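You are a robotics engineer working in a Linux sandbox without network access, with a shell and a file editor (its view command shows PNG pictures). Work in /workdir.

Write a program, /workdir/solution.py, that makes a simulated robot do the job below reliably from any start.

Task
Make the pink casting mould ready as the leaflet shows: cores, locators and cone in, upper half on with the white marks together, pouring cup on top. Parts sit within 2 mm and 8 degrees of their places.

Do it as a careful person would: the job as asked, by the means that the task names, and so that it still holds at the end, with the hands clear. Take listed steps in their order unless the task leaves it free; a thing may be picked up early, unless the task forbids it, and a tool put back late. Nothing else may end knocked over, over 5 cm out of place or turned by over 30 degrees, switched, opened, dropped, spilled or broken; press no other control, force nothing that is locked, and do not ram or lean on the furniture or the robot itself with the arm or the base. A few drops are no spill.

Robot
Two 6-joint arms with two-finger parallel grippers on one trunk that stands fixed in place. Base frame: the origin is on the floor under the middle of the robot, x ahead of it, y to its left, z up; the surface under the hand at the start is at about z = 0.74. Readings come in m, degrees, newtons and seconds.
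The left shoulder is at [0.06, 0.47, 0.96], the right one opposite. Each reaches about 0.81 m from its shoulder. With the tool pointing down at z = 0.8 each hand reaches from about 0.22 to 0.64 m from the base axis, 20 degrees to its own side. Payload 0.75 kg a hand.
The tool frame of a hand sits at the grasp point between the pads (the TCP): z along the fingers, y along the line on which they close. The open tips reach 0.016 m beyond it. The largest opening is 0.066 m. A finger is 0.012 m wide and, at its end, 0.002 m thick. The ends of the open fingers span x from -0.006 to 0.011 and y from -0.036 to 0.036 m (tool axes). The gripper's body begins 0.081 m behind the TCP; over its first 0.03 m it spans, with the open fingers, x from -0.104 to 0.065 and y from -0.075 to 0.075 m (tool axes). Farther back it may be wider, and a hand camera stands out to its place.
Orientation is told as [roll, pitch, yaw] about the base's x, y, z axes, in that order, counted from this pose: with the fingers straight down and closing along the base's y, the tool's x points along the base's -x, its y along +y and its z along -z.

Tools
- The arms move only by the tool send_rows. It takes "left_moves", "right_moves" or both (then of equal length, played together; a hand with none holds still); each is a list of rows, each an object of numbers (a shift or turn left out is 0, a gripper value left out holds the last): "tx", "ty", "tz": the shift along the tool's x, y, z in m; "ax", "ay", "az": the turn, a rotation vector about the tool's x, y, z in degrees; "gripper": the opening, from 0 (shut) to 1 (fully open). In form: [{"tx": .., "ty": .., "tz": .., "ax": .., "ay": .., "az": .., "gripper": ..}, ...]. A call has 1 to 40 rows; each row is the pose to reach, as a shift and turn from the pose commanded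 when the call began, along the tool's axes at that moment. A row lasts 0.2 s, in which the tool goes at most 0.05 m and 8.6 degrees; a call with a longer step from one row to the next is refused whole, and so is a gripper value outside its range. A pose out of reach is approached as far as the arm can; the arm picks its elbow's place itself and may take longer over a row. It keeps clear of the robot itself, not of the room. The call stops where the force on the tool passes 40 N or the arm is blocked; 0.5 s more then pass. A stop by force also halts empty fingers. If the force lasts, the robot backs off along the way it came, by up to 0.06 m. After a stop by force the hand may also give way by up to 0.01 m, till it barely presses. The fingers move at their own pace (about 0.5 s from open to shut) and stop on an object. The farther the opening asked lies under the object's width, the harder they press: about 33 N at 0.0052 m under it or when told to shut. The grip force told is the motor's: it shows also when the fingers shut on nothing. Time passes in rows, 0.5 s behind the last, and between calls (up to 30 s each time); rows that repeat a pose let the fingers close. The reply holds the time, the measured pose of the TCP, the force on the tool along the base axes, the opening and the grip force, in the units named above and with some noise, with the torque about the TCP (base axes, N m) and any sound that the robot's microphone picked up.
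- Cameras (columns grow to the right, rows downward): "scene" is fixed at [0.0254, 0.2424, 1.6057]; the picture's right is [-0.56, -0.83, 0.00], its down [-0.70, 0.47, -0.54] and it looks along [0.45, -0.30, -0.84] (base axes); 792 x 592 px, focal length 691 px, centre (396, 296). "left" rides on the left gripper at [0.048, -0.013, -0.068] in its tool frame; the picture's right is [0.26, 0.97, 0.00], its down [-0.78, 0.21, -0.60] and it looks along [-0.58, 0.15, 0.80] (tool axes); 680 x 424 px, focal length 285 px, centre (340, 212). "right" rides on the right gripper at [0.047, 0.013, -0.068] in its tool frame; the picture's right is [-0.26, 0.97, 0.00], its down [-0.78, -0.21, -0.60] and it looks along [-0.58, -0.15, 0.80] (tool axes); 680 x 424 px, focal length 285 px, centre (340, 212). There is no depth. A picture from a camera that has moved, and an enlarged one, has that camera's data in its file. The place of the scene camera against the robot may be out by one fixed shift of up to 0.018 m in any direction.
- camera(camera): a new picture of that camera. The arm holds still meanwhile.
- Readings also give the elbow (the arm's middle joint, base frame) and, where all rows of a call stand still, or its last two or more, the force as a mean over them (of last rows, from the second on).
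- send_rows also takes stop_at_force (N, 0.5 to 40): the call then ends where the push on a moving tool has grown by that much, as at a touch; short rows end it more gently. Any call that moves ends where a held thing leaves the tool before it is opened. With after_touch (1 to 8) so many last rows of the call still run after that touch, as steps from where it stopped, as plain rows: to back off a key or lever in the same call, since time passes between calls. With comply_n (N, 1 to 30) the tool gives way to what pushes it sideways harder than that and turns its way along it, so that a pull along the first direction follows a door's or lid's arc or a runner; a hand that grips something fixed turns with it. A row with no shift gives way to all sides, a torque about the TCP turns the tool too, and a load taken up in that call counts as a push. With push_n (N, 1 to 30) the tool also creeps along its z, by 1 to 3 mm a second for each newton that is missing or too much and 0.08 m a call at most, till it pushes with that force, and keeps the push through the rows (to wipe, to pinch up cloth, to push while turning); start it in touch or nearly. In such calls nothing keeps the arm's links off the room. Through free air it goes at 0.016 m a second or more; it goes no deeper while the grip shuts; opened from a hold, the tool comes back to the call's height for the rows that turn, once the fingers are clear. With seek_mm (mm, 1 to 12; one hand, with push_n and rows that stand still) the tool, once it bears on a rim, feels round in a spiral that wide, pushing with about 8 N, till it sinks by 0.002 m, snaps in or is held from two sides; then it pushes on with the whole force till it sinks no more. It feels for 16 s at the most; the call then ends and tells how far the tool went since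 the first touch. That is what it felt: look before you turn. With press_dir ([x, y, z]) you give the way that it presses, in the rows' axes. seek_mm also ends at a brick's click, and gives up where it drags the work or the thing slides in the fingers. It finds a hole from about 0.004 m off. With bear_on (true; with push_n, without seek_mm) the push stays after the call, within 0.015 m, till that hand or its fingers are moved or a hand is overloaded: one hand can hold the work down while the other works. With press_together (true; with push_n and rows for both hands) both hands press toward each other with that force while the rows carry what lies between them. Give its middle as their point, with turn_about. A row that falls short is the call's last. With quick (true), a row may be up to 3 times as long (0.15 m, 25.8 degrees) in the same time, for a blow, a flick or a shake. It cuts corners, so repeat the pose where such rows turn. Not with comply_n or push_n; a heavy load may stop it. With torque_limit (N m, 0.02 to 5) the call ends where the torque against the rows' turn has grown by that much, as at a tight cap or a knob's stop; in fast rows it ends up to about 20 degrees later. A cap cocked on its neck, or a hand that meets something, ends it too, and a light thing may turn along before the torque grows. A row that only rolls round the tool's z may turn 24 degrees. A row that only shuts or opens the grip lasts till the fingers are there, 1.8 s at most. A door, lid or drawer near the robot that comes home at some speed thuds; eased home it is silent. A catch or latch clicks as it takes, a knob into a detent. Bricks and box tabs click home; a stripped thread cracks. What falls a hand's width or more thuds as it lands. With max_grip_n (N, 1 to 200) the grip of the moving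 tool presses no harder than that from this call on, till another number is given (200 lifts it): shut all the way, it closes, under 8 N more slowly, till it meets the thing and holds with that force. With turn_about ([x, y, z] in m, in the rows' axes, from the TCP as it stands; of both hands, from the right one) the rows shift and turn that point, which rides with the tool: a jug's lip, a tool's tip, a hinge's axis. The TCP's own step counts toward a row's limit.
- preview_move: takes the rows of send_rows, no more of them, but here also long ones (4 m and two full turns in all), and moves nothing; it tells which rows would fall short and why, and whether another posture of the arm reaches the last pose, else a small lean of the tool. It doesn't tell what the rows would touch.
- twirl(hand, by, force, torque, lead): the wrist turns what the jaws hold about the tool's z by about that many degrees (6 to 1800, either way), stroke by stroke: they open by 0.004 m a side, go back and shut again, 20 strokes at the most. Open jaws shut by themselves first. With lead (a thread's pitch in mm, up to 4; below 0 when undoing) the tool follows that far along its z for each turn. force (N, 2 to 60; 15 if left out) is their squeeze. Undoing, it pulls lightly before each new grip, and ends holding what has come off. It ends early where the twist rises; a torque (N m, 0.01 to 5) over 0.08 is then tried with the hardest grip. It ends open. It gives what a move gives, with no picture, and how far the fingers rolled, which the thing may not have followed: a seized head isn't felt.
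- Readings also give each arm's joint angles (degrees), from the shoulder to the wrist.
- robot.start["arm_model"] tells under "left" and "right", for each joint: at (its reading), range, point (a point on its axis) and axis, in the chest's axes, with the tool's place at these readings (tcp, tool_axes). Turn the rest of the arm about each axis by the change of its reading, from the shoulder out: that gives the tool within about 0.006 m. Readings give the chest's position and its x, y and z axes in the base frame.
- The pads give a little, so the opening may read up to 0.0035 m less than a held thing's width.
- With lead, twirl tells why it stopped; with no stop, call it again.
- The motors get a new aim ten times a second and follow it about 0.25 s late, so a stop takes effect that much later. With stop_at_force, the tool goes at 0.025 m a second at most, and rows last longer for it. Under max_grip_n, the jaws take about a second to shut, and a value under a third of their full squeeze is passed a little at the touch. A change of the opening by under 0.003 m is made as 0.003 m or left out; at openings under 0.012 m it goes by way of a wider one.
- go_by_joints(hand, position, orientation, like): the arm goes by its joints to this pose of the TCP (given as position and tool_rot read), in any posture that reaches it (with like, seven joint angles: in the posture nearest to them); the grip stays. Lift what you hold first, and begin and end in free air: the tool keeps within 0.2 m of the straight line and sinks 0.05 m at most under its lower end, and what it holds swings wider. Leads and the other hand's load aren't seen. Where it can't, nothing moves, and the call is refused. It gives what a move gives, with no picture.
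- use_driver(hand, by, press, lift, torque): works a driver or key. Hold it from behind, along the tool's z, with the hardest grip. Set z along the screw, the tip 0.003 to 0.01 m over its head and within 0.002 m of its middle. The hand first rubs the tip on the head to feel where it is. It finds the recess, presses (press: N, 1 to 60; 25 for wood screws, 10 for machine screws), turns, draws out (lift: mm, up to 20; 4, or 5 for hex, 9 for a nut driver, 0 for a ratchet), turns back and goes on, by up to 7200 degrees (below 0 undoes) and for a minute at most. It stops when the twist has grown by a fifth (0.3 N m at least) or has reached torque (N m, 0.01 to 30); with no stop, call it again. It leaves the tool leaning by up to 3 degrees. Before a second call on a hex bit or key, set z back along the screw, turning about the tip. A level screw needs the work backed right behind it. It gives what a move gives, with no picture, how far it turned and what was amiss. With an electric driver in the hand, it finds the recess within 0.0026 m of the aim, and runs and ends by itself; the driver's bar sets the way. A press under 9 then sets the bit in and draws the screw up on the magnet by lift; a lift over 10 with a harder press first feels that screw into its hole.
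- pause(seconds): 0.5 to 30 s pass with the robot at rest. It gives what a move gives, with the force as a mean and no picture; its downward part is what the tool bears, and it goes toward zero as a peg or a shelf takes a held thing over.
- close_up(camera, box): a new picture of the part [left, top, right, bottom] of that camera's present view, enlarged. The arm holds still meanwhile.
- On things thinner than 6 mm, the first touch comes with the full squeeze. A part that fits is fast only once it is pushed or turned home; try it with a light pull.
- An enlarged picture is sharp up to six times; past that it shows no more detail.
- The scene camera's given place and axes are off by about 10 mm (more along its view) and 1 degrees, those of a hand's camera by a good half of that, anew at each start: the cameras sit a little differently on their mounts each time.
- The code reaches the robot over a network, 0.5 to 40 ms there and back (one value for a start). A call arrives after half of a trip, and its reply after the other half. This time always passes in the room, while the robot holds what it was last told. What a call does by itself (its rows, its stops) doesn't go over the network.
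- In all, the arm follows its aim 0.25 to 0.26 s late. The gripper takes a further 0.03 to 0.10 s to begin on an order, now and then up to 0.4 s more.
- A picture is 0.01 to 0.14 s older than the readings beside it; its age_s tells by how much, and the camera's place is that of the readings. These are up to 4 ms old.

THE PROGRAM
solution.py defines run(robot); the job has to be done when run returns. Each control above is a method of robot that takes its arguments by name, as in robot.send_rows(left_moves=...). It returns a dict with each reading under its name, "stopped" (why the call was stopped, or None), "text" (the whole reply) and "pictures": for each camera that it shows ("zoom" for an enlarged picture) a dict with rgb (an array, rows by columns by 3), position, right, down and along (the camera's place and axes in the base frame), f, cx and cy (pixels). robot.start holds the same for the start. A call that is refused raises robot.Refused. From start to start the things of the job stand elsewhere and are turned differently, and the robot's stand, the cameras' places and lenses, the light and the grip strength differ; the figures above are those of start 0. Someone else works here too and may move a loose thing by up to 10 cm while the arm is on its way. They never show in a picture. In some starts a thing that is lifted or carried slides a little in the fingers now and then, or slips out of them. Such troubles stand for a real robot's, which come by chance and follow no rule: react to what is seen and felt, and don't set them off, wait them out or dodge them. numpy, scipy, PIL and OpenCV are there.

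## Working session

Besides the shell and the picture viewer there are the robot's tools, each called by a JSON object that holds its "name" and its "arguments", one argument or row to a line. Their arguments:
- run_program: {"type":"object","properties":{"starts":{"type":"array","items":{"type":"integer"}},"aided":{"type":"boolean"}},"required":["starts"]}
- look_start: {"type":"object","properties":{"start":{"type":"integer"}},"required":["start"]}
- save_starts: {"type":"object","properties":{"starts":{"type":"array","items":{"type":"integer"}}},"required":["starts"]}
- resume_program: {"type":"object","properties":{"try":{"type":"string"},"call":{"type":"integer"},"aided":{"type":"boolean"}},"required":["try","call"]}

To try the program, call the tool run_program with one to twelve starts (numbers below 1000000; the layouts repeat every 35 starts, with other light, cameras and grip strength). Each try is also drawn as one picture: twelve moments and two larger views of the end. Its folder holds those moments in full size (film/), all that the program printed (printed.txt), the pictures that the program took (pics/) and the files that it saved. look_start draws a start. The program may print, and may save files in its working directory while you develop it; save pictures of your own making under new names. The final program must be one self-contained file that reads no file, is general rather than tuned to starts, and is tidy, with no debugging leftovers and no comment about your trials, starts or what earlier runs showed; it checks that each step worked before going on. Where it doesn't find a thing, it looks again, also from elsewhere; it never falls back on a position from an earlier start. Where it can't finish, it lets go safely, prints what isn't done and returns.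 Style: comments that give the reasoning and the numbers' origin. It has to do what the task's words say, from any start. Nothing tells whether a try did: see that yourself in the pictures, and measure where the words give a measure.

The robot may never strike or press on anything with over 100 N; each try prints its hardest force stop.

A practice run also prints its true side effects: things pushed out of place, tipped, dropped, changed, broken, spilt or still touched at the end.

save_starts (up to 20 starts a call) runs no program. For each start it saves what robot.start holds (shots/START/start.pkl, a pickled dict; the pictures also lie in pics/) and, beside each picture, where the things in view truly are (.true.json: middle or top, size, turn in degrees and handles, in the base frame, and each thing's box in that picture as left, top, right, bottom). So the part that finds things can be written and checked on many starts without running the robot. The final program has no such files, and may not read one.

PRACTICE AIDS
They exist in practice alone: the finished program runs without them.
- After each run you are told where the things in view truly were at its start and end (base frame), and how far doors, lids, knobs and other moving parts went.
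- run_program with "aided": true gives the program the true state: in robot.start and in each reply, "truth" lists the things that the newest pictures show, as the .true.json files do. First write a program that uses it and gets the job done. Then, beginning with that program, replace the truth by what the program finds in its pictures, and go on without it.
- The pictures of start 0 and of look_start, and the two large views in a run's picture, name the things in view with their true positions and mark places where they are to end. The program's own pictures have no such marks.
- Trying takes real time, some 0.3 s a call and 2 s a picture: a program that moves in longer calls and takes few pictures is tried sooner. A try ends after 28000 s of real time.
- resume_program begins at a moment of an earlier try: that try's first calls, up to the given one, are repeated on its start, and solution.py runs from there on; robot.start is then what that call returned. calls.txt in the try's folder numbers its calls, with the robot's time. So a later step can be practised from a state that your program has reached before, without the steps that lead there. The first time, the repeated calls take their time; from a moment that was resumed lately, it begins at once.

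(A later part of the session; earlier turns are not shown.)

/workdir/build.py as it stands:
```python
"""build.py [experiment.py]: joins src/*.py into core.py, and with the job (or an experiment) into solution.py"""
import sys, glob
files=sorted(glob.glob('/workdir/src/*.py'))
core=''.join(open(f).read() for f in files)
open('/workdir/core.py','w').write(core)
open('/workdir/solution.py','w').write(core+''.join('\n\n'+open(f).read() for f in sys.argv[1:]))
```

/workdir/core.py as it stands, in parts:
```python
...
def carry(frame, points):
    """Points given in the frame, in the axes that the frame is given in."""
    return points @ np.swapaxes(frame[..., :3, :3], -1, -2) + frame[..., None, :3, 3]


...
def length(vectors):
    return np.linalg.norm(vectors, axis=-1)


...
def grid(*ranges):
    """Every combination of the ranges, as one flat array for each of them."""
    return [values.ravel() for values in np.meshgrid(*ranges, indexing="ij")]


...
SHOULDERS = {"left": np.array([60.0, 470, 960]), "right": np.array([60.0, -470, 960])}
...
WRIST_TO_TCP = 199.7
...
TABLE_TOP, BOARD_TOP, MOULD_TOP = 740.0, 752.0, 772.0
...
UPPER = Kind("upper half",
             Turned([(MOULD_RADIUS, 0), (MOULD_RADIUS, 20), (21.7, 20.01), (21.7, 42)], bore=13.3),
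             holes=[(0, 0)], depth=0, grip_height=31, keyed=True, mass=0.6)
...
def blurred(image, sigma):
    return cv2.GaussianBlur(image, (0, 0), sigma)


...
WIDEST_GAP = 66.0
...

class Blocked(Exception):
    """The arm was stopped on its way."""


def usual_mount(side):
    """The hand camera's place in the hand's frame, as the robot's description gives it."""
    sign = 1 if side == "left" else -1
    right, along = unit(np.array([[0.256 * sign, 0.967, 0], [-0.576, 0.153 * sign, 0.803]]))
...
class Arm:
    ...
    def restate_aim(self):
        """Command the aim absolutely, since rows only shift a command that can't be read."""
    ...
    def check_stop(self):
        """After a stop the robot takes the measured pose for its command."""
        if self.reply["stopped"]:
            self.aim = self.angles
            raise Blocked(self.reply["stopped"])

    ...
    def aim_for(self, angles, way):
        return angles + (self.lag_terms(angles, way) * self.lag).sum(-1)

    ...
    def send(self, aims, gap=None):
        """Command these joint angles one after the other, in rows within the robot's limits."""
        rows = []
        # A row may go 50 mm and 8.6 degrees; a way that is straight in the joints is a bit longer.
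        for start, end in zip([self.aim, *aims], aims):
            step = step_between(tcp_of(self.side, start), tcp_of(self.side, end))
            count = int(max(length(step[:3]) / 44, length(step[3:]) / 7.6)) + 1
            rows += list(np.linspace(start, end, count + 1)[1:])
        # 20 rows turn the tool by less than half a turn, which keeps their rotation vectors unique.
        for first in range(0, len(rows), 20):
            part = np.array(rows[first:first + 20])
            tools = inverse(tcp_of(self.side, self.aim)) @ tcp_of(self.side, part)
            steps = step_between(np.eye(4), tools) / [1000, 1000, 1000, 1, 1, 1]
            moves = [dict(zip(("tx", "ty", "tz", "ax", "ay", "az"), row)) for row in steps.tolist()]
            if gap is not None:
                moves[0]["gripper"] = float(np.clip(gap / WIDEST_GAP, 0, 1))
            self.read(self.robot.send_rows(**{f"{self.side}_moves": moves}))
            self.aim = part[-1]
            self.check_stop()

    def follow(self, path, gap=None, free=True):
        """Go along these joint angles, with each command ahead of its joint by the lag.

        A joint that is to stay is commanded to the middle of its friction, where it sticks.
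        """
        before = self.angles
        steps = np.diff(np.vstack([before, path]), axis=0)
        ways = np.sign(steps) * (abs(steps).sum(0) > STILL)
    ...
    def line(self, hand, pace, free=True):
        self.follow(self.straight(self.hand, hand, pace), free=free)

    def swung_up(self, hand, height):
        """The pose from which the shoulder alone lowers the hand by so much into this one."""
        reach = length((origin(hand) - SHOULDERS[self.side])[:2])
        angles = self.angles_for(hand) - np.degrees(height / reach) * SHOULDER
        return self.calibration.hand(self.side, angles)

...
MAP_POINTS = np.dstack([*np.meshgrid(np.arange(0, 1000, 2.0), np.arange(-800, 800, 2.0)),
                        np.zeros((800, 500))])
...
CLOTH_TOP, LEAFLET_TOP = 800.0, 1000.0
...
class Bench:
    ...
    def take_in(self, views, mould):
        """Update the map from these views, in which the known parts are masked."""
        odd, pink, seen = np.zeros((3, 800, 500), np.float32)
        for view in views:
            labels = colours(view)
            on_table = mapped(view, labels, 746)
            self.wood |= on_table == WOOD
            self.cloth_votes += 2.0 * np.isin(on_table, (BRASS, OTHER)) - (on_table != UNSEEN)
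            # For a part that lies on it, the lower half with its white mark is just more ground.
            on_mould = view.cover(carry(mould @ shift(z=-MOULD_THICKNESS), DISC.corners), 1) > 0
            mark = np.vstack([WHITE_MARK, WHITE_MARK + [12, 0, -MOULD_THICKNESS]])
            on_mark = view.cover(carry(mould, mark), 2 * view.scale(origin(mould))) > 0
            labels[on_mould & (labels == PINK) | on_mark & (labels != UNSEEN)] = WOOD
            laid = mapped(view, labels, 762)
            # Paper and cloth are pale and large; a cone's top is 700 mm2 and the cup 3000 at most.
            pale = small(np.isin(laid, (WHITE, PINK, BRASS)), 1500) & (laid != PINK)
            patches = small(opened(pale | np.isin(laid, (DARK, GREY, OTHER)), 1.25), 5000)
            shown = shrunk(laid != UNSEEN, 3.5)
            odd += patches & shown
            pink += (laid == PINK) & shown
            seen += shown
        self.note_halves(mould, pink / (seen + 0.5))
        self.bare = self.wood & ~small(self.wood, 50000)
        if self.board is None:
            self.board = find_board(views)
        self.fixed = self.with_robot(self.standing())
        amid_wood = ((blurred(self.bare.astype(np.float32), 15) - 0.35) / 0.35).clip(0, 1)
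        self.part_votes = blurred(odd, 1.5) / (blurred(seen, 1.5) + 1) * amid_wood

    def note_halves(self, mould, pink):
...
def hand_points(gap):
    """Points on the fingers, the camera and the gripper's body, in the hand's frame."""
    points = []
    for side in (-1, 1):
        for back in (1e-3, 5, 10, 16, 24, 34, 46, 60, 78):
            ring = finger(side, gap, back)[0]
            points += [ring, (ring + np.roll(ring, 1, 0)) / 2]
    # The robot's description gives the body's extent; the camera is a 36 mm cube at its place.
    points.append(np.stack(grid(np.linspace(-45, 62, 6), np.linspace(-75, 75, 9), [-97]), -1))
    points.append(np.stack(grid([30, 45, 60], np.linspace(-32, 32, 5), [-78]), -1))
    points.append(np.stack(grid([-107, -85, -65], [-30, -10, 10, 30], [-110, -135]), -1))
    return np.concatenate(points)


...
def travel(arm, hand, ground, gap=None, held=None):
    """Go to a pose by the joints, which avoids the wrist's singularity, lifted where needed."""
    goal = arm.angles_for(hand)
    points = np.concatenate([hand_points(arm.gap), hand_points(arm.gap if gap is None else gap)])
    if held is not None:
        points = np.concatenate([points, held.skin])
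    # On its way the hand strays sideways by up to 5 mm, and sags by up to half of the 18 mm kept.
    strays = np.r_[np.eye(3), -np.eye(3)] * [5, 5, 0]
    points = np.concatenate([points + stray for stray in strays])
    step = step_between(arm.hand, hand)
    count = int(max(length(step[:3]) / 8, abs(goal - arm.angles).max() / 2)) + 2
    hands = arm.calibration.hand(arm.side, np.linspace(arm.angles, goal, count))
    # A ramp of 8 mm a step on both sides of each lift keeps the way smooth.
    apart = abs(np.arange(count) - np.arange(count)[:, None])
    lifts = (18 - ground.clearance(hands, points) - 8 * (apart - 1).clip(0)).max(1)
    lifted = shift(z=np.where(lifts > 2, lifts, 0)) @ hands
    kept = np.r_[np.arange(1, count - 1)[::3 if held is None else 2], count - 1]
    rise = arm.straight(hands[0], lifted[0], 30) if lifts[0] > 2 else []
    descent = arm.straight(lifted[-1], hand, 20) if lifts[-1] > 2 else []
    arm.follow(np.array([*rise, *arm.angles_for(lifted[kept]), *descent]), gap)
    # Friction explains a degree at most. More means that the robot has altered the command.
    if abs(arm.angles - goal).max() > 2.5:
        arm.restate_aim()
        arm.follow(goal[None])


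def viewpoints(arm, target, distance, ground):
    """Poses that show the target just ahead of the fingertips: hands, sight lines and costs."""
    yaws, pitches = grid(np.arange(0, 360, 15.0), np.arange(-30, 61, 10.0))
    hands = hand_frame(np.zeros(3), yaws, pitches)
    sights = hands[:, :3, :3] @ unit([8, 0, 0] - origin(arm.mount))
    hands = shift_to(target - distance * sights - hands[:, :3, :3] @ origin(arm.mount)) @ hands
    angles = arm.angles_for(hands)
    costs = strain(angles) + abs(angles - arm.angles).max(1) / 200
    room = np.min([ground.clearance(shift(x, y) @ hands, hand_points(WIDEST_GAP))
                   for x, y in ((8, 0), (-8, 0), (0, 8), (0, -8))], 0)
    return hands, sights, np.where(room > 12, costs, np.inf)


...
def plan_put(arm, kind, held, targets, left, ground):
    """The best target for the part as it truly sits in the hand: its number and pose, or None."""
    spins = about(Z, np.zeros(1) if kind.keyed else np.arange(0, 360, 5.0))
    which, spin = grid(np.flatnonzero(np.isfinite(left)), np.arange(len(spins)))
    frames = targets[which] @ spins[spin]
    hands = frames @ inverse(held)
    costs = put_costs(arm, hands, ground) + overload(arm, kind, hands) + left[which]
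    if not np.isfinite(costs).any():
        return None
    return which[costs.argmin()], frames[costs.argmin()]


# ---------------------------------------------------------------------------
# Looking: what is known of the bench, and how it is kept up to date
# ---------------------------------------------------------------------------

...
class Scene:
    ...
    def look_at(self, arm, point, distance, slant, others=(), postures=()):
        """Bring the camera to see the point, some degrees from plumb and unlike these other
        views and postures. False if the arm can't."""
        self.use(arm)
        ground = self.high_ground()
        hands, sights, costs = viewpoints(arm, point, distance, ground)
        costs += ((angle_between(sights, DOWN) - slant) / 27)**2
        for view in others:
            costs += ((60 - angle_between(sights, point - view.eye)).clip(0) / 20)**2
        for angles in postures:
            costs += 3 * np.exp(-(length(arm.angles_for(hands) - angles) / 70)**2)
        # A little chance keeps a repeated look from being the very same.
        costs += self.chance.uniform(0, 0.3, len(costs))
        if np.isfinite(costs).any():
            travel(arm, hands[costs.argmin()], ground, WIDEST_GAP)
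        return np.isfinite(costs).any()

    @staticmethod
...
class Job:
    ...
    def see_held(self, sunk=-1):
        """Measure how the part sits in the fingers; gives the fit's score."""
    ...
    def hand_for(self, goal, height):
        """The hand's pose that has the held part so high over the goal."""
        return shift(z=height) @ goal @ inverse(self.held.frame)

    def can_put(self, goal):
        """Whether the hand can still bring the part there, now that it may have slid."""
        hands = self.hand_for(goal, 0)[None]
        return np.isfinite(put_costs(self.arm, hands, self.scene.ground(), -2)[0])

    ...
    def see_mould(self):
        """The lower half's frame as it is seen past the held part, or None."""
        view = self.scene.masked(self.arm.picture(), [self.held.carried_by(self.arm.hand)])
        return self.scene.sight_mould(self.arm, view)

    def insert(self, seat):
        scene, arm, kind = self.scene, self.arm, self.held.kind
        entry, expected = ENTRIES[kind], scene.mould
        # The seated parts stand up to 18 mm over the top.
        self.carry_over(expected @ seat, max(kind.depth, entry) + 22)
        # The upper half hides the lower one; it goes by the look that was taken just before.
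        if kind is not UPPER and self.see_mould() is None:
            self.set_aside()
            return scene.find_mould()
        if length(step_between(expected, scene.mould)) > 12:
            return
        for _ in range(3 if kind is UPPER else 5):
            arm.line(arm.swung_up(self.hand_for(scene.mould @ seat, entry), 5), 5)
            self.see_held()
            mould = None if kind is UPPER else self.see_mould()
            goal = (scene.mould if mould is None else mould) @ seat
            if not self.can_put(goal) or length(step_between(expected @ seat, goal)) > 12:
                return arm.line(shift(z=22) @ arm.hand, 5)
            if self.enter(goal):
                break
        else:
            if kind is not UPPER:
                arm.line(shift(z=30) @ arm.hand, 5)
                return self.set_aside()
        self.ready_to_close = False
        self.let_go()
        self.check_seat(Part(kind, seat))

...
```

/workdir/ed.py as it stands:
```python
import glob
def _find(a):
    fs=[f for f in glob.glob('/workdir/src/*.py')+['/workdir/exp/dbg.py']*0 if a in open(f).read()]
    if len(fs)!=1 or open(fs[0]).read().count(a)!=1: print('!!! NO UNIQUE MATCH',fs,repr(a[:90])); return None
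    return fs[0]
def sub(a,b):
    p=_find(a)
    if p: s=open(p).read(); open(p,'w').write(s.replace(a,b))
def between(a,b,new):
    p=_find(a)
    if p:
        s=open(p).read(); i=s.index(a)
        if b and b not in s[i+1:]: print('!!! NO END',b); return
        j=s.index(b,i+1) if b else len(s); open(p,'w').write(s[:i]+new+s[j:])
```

```bash
cd /workdir && cp -r src old/024 2>/dev/null; cat > e1.py <<'EOF'
from ed import *
sub('''class Blocked(Exception):
    """The arm was stopped on its way."""
''','''class Blocked(Exception):
    """The arm was stopped on its way."""


class FellShort(Blocked):
    """The robot would not take the arm all the way."""
''')
sub('''            self.aim = part[-1]
            self.check_stop()
''','''            self.aim = part[-1]
            self.check_stop()
            # A row that falls short ends its call, and the command stays where it has got to.
            if "out of reach" in self.reply["text"]:
                self.aim = self.aim_for(self.angles, self.way)
                self.restate_aim()
                if abs(self.aim - rows[-1]).max() > 2:
                    raise FellShort
                return
''')
sub('''    # Friction explains a degree at most. More means that the robot has altered the command.
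    if abs(arm.angles - goal).max() > 2.5:
        arm.restate_aim()
        arm.follow(goal[None])
''','''    # Friction explains a degree at most. More means that the robot has altered the command.
    if abs(arm.angles - goal).max() > 2.5:
        arm.restate_aim()
''')
sub('''    points.append(np.stack(grid([-107, -85, -65], [-30, -10, 10, 30], [-110, -135]), -1))
''','''    points.append(np.stack(grid([-107, -85, -65], [-30, -10, 10, 30], [-110, -135]), -1))
    points.append(np.stack(grid([62], [-30, 0, 30], [-127, -160]), -1))
''')
sub('''    return hands, sights, np.where(room > 12, costs, np.inf)''','''    # Nearer than 230 mm to its shoulder's axis the hand may meet the arm's own base.
    fingers_and_wrist = carry(hands, np.array([[0, 0, 0], [0, 0, -WRIST_TO_TCP]]))
    out = length((fingers_and_wrist - SHOULDERS[arm.side])[..., :2]).min(1)
    return hands, sights, np.where((room > 12) & (out > 230), costs, np.inf)''')
sub('''        if np.isfinite(costs).any():
            travel(arm, hands[costs.argmin()], ground, WIDEST_GAP)
        return np.isfinite(costs).any()
''','''        if not np.isfinite(costs).any():
            return False
        try:
            travel(arm, hands[costs.argmin()], ground, WIDEST_GAP)
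        except FellShort:
            return False
        return True
''')
EOF
python e1.py; grep -h "restate" runs/02[01]*/log.txt | awk '{print $1,$2,$3,$4,$5,$6,$7,$8,$9,$10}' | awk '$1>2' | head -70; grep -h "travel top" runs/024*/log.txt | head -30
```

```text
231 restate right [-0. -0.4 -0.3 0.2 0.1 -0. ]
377 restate right [ 0.1 -0.4 -0.2 -0.2 -0.2 0.1]
403 restate right [ 0.1 -0.4 -0.3 0.1 -0.3 0.2]
479 restate left [-0.1 -0.8 -0.1 0.6 -0.2 -0. ]
513 restate left [-0. -0.5 -0.2 -0.1 0.1 -0.1] 
591 restate right [ 0. -1.6 -0.5 -1.2 -0.5 0.6]
146 restate left [-0. -1.8 -0.5 -0. 0.3 0.3] 
188 restate left [ 0. -0.4 -0.3 -0.2 -0.4 0.1]
607 restate right [ 0.1 -1.4 -0. -0.2 -0.2 0.1]
637 restate left [ 0. -0.7 -0.2 0.4 -0.2 -0.2]
429 restate right [ 0.1 -0.3 -0.5 0.2 0.4 0.
469 restate left [ 0.1 -0.1 -1. -0. 0.2 0.
551 restate left [ 0.1 -0.5 -0.3 0.2 -0.3 -0.
581 restate right [-0.1 -0.2 -0.7 -0.3 0.2 0.1] 
611 restate left [-0.1 -0.6 -0.4 0.1 0.3 -0.3] 
659 restate right [-0.1 -0.6 -0.6 0.2 0.1 -0.3] 
225 restate left [-0. -0.4 -0.5 -0.1 -0. 0. ]
297 restate left [-0. -0.7 -0. 0. -0. -0. ]
467 restate left [-0. -0.5 -0.1 0.1 0. -0.1] 
498 restate right [-0.1 -1.1 -1.1 0.2 0.2 -0.4] 
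280 restate left [ 0. -0.5 -0.2 -0.1 -0.1 0.
339 restate left [-0. -0.5 -0.4 -0.2 -0. -0. ]
409 restate left [ 0. -0.6 -0.1 0.1 -0. 0.
526 restate left [-0. -0.6 -0.2 -0.1 -0.2 -0. ]
552 restate left [-0. -0.4 -0.3 -0.1 0. -0. ]
620 restate left [-0. -0.1 -0. -0.1 -0.1 0. ]
247 restate right [-0. -0.3 -0.2 -0.6 -0.1 0.2] 
272 restate right [-0.1 -0.4 -0.4 -0. -0.1 -0.1] 
298 restate left [-0. -0.3 -0.3 0.1 -0.2 -0.3] 
415 restate left [ 0. -0.3 -0.6 0. -0.3 0.1]
443 restate left [-0.1 -0.5 -0.1 0. 0.1 -0.1] 
472 restate left [ 0. -0.4 -0.9 -0. 0.3 0.1]
545 restate right [ 0.1 -0.6 -0.3 -0.5 0.6 0.1]
220 restate left [-0. -0.4 -0.4 -0.1 -0.1 -0.1] 
598 restate left [ 0. -0.5 -0.2 -0.1 -0.3 -0.
670 restate right [ 0.2 -1.6 -0.3 -0.8 -0.3 0.3]
702 restate left [-0. -0.6 -0.2 0.4 -0.2 -0.1] 
195 restate right [-0. -0.5 -0. -0.1 -0.2 0.1] 
227 restate left [ 0. -0.4 -0.4 -0. -0.3 0.
467 restate right [ 0.1 -0.8 -0.4 -0.4 -0.1 -0.
493 restate right [ 0. -0.5 -0.4 -0. -0.2 0.
552 restate right [ 0. -1.3 -0.4 -0.6 0.1 0.7]
598 restate left [-0.1 0.1 -3.3 1. 1.6 -1.1] 
180 restate left [-0. -0.4 -0.5 0.1 0.4 -0.2] 
259 restate left [-0. -0.7 -0.2 -0.2 0.1 0. ]
282 restate left [ 0. -0.4 -0.7 0. -0.2 -0.1]
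362 restate left [ 0. -0.5 -0.6 0.1 -0.2 0.1]
443 restate left [-0. -0.5 -0.3 0.1 -0.2 -0.2] 
366 restate right [ 0. -0.4 -0.5 0.1 -0.2 0.
400 restate right [ 0. -0.4 -0.4 -0.3 -0.2 0.4]
177 restate left [-0. -0.4 -0.2 0.3 0. -0.3] 
226 restate left [-0. -0.4 -0.4 0.1 -0.1 0. ]
349 restate left [ 0. -0.5 -0.1 0.1 -0.1 -0.1]
496 restate left [-0. -0.5 -0.3 -0. -0.3 -0. ]
527 restate right [ 0.1 -0.8 -0.9 -0.1 -0.1 -0.2]
538 restate right [-0. -1. -0.7 -0.1 -0.1 -0.2] 
329 restate right [ 0. -0.1 -0.3 -0.2 -0.2 0.4]
379 restate left [-0.1 -0.9 -0.1 -0. -0.5 -0. ]
475 restate left [ 0. -0.6 -0.1 -0.1 -0.1 -0.
508 restate right [-0. -0.6 -0.4 -0.1 -0.1 0.2] 
157 restate left [ 0. -0.6 -0.1 0.1 -0.3 -0.1]
207 restate left [ 0. -0.5 -0.1 0.1 -0.4 -0.
240 restate right [ 0. -0.3 -0.3 0.2 -0.1 0.2]
243 restate right [ 0. -0.3 -0.3 0.2 -0.1 0.2]
305 restate left [-0. -0.2 -1. 0.2 0.1 -0.1] 
353 restate left [-0. -0.3 -0.5 -0. -0.2 -0.1] 
490 restate left [ 0. -0.6 -0. 0.1 -0.8 -0.1]
574 restate left [-0. -0.7 0. -0.1 -0.4 0.1] 
167 restate right [ 0. -0.3 -0.3 -0.1 0.2 0.4]
362 restate left [-0. -0.7 -0.1 0. -0.3 0. ]
 189   travel top +54 miss [-0.7 -1.1 -0.5] 2
 278   travel top +3 miss [ 37.3 -14.6   3.7] 2
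 296   travel top +3 miss [ 34.6 -11.7   3.3] 3
 300   travel top +1 miss [ 36.1 -12.    4.2] 3
 315   travel top +0 miss [ 34.1 -12.7  -3.7] 3
 320   travel top +32 miss [ 24.8 -24.7  25.4] 4
 368   travel top +104 miss [ 2.8 -2.  13.4] 2
 371   travel top +106 miss [-1.1 -0.6  0.2] 2
 414   travel top +66 miss [-0.7 -0.6  0.7] 2
 416   travel top +143 miss [ 1.1 -0.5 -0.7] 1
 444   travel top +197 miss [-1.   0.5  0.2] 2
 446   travel top +46 miss [-0.6 -0.4 -0.5] 1
 499   travel top +54 miss [-0.7  0.  -0.9] 2
 533   travel top +20 miss [ 2.  -3.3 15.5] 2
 535   travel top +0 miss [ 1.2 -2.4  8.1] 1
 549   travel top +93 miss [-1.3  1.  -3.1] 2
 552   travel top +76 miss [-0.3 -0.2 -1.1] 2
```

```bash
cd /workdir && grep -h "leant" runs/*/log.txt | cut -c1-420 | head -10; grep -l "leant" runs/*/log.txt; grep -n -B3 -A6 "restate left \[-0.1  0.1 -3.3" runs/02[01]*/log.txt | cut -c1-250
```

```text
 530 TEXT ['the left wrist leant on something, up to 7 N']
 531 TEXT ['the left wrist leant on something, up to 12 N']
 532 TEXT ["left hand out of reach, approached as far as the arm can: row 1 (row 1: the arm would meet the robot's body; short by 0.003 m and 1.0 degrees)", 'the left wrist leant on something, up to 11 N']
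 533 TEXT ['the left wrist leant on something, up to 12 N']
 534 TEXT ['the left wrist leant on something, up to 12 N']
runs/017_start16/log.txt
runs/020_start42/log.txt-343- 595   gap 51.1
runs/020_start42/log.txt-344- 596   held 0.76 0.77 0.76 [ 0.1 -0.2  0.3 -0.   1.  -0. ] gap 51.1 TRUE [-3.   0.8 -2.2] t1
runs/020_start42/log.txt-345- 596 INSERT pouring cup [ 0.  0. 28.] tilt 30 camup
runs/020_start42/log.txt:346: 598 restate left [-0.1  0.1 -3.3  1.   1.6 -1.1]
runs/020_start42/log.txt-347- 600   carried [-0.5  0.4 -1.3  0.1  0.2 -0.1] tq 8.8
runs/020_start42/log.txt-348- 601   closed 0.92 [ 0.2 -0.7  0.6]
runs/020_start42/log.txt-349- 603   held 0.83 0.82 0.83 [-0.  -0.   0.   0.   0.1  0. ] gap 51.1 TRUE [-0.1  0.4 -0.3] t1
runs/020_start42/log.txt-350- 604   closed 0.94 [0.6 0.1 0.7]
runs/020_start42/log.txt-351- 607   swing from [ 0.6 -1.2  3.7] calls 2 to [-0.9 -0.2 10.6]
runs/020_start42/log.txt-352- 609   held 0.81 0.82 0.82 [ 0.1 -0.  -0.   0.1  0.2  0.1] gap 51.1 TRUE [-0.1  0.  -0.9] t1
```

```bash
cd /workdir && cat > e2.py <<'EOF'
from ed import *
sub('''        self.part_votes = blurred(odd, 1.5) / (blurred(seen, 1.5) + 1) * amid_wood
''','''        # Marks on the robot or the leaflet are no parts, and nothing is fetched from 800 mm away.
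        in_reach = np.min([length(MAP_POINTS + [0, 0, MOULD_TOP] - shoulder)
                           for shoulder in SHOULDERS.values()], 0) < 800
        possible = amid_wood * (in_reach & (self.fixed <= CLOTH_TOP))
        self.part_votes = blurred(odd, 1.5) / (blurred(seen, 1.5) + 1) * possible
''')
between('''        for _ in range(3 if kind is UPPER else 5):
            arm.line(arm.swung_up(''','''            if not self.can_put(goal) or length''','''        for _ in range(3 if kind is UPPER else 5):
            goal = scene.mould @ seat
            if self.can_put(goal):
                arm.line(arm.swung_up(self.hand_for(goal, entry), 5), 5)
                self.see_held()
                mould = None if kind is UPPER else self.see_mould()
                goal = (scene.mould if mould is None else mould) @ seat
''')
EOF
python e2.py; sed -n '/def insert/,/def enter/p' src/h_job.py; python build.py exp/dbg.py; awk 'length>100' core.py; cat src/c_wparts.py
```

```text
    def insert(self, seat):
        scene, arm, kind = self.scene, self.arm, self.held.kind
        entry, expected = ENTRIES[kind], scene.mould
        # The seated parts stand up to 18 mm over the top.
        self.carry_over(expected @ seat, max(kind.depth, entry) + 22)
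        # The upper half hides the lower one; it goes by the look that was taken just before.
        if kind is not UPPER and self.see_mould() is None:
            self.set_aside()
            return scene.find_mould()
        if length(step_between(expected, scene.mould)) > 12:
            return
        for _ in range(3 if kind is UPPER else 5):
            goal = scene.mould @ seat
            if self.can_put(goal):
                arm.line(arm.swung_up(self.hand_for(goal, entry), 5), 5)
                self.see_held()
                mould = None if kind is UPPER else self.see_mould()
                goal = (scene.mould if mould is None else mould) @ seat
            if not self.can_put(goal) or length(step_between(expected @ seat, goal)) > 12:
                return arm.line(shift(z=22) @ arm.hand, 5)
            if self.enter(goal):
                break
        else:
            if kind is not UPPER:
                arm.line(shift(z=30) @ arm.hand, 5)
                return self.set_aside()
        self.ready_to_close = False
        self.let_go()
        self.check_seat(Part(kind, seat))

    def enter(self, goal):


# ---------------------------------------------------------------------------
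# Recognising a part from close by
# ---------------------------------------------------------------------------

UNSEEN, WOOD, PINK, BRASS, DARK, GREY, WHITE, OTHER = range(8)
# Log brightness, log red over green and log green over blue of the bench's wood.
USUAL_WOOD = np.array([4.75, 0.18, 0.35])


def colours(view):
    """The colour class of each pixel, taken relative to the wood, which cancels a colour cast."""
    rgb = blurred(view.rgb.astype(np.float32), 0.8)
    red, green, blue = np.moveaxis(np.log(rgb + 6), -1, 0)
    tones = np.dstack([green, red - green, green - blue])
    woody = (abs(tones - USUAL_WOOD) < [0.8, 0.1, 0.15]).all(-1) & (view.free > 0)
    wood = np.median(tones[woody], 0) if woody.mean() > 0.03 else USUAL_WOOD
    light, redder, yellower = np.moveaxis(tones - wood, -1, 0)
    neutral = (abs(redder + 0.13) < 0.13) & (abs(yellower + 0.3) < 0.18)
    classes = {UNSEEN: view.free == 0, PINK: pinkness(rgb) > 0,
               BRASS: (yellower > 0.25) & (redder > -0.12), DARK: light < -1.2 + 0.5 * neutral,
               GREY: neutral & (light < 0), WHITE: neutral,
               WOOD: (abs(redder) < 0.11) & (abs(yellower) < 0.25)}
    return np.select(list(classes.values()), list(classes), OTHER).astype(np.uint8)


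def shrunk(mask, pixels):
    return cv2.distanceTransform(mask.astype(np.uint8), cv2.DIST_L2, 5) > pixels


def grown(mask, pixels):
    return ~shrunk(~mask, pixels)


def opened(mask, pixels):
    """The mask without what is thinner than twice that."""
    return grown(shrunk(mask, pixels), pixels)


class Patch:
    """The patch of brass, steel or black nearest to a point; its area is 0 if there is none."""

    def __init__(self, view, point):
        labels, scale, self.view, self.area = colours(view), view.scale(point), view, 0.0
        pixel, nearest = view.pixels(point), 22 * scale
        near = view.cover(point[None], 44 * scale) > 0
        for family in ([BRASS], [DARK, GREY, WHITE]):
            mask = opened(np.isin(labels, family) & near, 1.2 * scale).astype(np.uint8)
            count, numbers, stats, middles = cv2.connectedComponentsWithStats(mask)
            for number in range(1, count):
                area = stats[number, cv2.CC_STAT_AREA] / scale**2
                distance = length(middles[number] - pixel) - 0.25 * np.sqrt(area) * scale
                if area > 35 and distance < nearest:
                    nearest, self.area, self.mask = distance, area, numbers == number
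                    self.sight = view, view.rays(middles[number])
        if self.area:
            self.shares = np.bincount(labels[self.mask], minlength=8) / self.mask.sum()

    def kinds(self):
        """What it may be. The limits are wide, as polished sides take on the wood's colour."""
        dark = self.shares[DARK]
        if self.shares[BRASS]:
            return [DROP]
        fitting = {LOCATOR: self.area < 450 and dark > 0.15, ROUND: self.area < 450 and dark < 0.5,
                   CONE: 150 < self.area < 900 and dark < 0.5, CUP: self.area > 600}
        return [kind for kind in fitting if fitting[kind]]

    def share_inside(self, kind, frame):
        corners = carry(frame, kind.solid.corners)
        return self.view.cover(corners, self.view.scale(origin(frame)))[self.mask].mean()


def meeting_point(sights, point):
    """Where these (view, ray) pairs meet; along a single ray it stays near the point."""
    across = [np.eye(3) - np.outer(ray, ray) for _, ray in sights]
    pull = sum(part @ (view.eye - point) for part, (view, _) in zip(across, sights))
    return point + np.linalg.solve(sum(across) + 0.01 * np.eye(3), pull)


def guesses(kind, sights, point, floors):
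    """Frames for each way in which such a part may stand, lean or lie, its top in these sights.

    Where they meet tells its height only to 20 mm or so, as each view shows another side of it.
    So it is also tried at the heights at which it would rest on these floors.
    """
    for tip, spin in [*kind.rests, (35, 0)]:
        yaws = np.arange(0, 180 if kind.two_ended and tip == 90 else 360, 22.5)
        for yaw in yaws if tip % 180 or kind.keyed else [0.0]:
            frame = kind.resting(np.zeros(3), yaw, tip, spin)
            corners = carry(frame, kind.solid.corners)
            top = corners[corners[:, Z] > (0 if kind is DROP else 0.55) * corners[:, Z].max() - 1]
            top = (top.min(0) + top.max(0)) / 2
            yield shift_to(point - top) @ frame
            for floor in floors:
                seen = [view.on_plane(view.pixels(view.eye + 100 * ray), floor + top[Z])
                        for view, ray in sights]
                yield shift_to(np.mean(seen, 0) - top) @ frame


def recognise(patches, point, ground):
    """The kind, frame and score of the part that explains these patches best."""
    views, sights = [patch.view for patch in patches], [patch.sight for patch in patches]
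    point = meeting_point(sights, point)
    floors = np.unique(ground.at(point + 8 * level(np.arange(0, 360, 90.0))).clip(max=MOULD_TOP))

    def fit(kind, frame, *search):
        frame, score = fit_solid(kind.solid, frame, views, *search)
        score *= np.mean([patch.share_inside(kind, frame) for patch in patches])
        # Leaning on something is rarer than resting, which decides between like outlines.
        return kind, frame, score * (1 if kind.rest_of(frame) is not None else 0.9)

    def merit(found):
        """A cone on its tip has the outline of an upright one that floats 10 mm over the ground."""
        kind, frame, score = found
        afloat = abs(ground.clearance(frame, kind.solid.corners))
        return score * np.interp(afloat, [2, 12], [1, 0.8])

    best = []
    for kind in {kind for patch in patches for kind in patch.kinds()}:
        wide = 5 if kind is CUP else 2.5
        fits = [fit(kind, frame, np.diag([wide, wide, wide, 6, 6, 6]), 2)
                for frame in guesses(kind, sights, point, floors)]
        for _, frame, _ in sorted(fits, key=merit)[-6:]:
            best.append(fit(kind, frame, np.diag([1, 1, 1, 5, 5, 5.0]), 6, 0.6))
    return max(best, key=merit, default=(None, None, 0.0))


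def spread_of(sideways, height, tilt, turn=0.0):
    """A freedom for fit_solid along and about the base's axes."""
    sizes = np.array([sideways, sideways, height, tilt, tilt, turn], float)
    return np.diag(sizes)[sizes > 0]


def turned_to_mark(views, frame):
    """The upper half's frame turned so that its x points at the white mark; None if not seen."""
    flat = flat_grid(90, 0.5)
    band = (length(flat) > 72) & (length(flat) < MOULD_RADIUS - 1.5)
    for view in views:
        image, shown = from_above(view, frame @ shift(z=MOULD_THICKNESS), 90, 0.5)
        green = image[..., 1].astype(float)
        if not (band & shown).any():
            continue
        bright = green > 1.3 * np.median(green[band & shown])
        white = band & shown & bright & (pinkness(image) < -0.1)
        # The mark is a triangle of 100 mm2, that is 400 of these cells.
        if 200 < white.sum() < 700:
            middle = np.median(flat[white], 0)
            near = band & (length(flat - middle) < 12)
            if shown[near].all() and white[near].sum() > 200:
                return frame @ about(Z, heading(flat[white & near].mean(0)))
    return None


def neck_pixel(view):
    """The steel ring on the upper half's neck, which shows as a hole of 1500 mm2 in the pink."""
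    pink = (pinkness(blurred(view.rgb, 1)) > 0).astype(np.uint8)
    outlines, family = cv2.findContours(pink, cv2.RETR_CCOMP, cv2.CHAIN_APPROX_NONE)
    for number, outline in enumerate(outlines):
        if family[0, number, 3] >= 0 and len(outline) > 20:
            flat = view.on_plane(outline[:, 0], MOULD_TOP + 30)[:, :2].astype(np.float32)
            area, radius = cv2.contourArea(flat), cv2.minEnclosingCircle(flat)[1]
            if 950 < area < 2300 and area > 0.65 * np.pi * radius**2:
                return outline[:, 0].mean(0)
    return None


def upper_half_under(views, neck):
    """The frame and score of the upper half whose neck ends at this point; it may lie aslant."""
    turns = [np.eye(4)] + [about(Z, yaw) @ about(Y, tilt) @ about(Z, -yaw)
                           for yaw, tilt in zip(*grid(np.arange(0, 360, 45.0), [7.0, 14.0]))]
    fits = [fit_solid(UPPER.solid, shift_to(neck) @ turn @ shift(z=-UPPER.height), views,
                      spread_of(2, 2, 2), 3) for turn in turns]
    frame, _ = max(fits, key=lambda fit: fit[1])
    return fit_solid(UPPER.solid, frame, views, spread_of(1, 1.5, 1), 5, 0.6)
```

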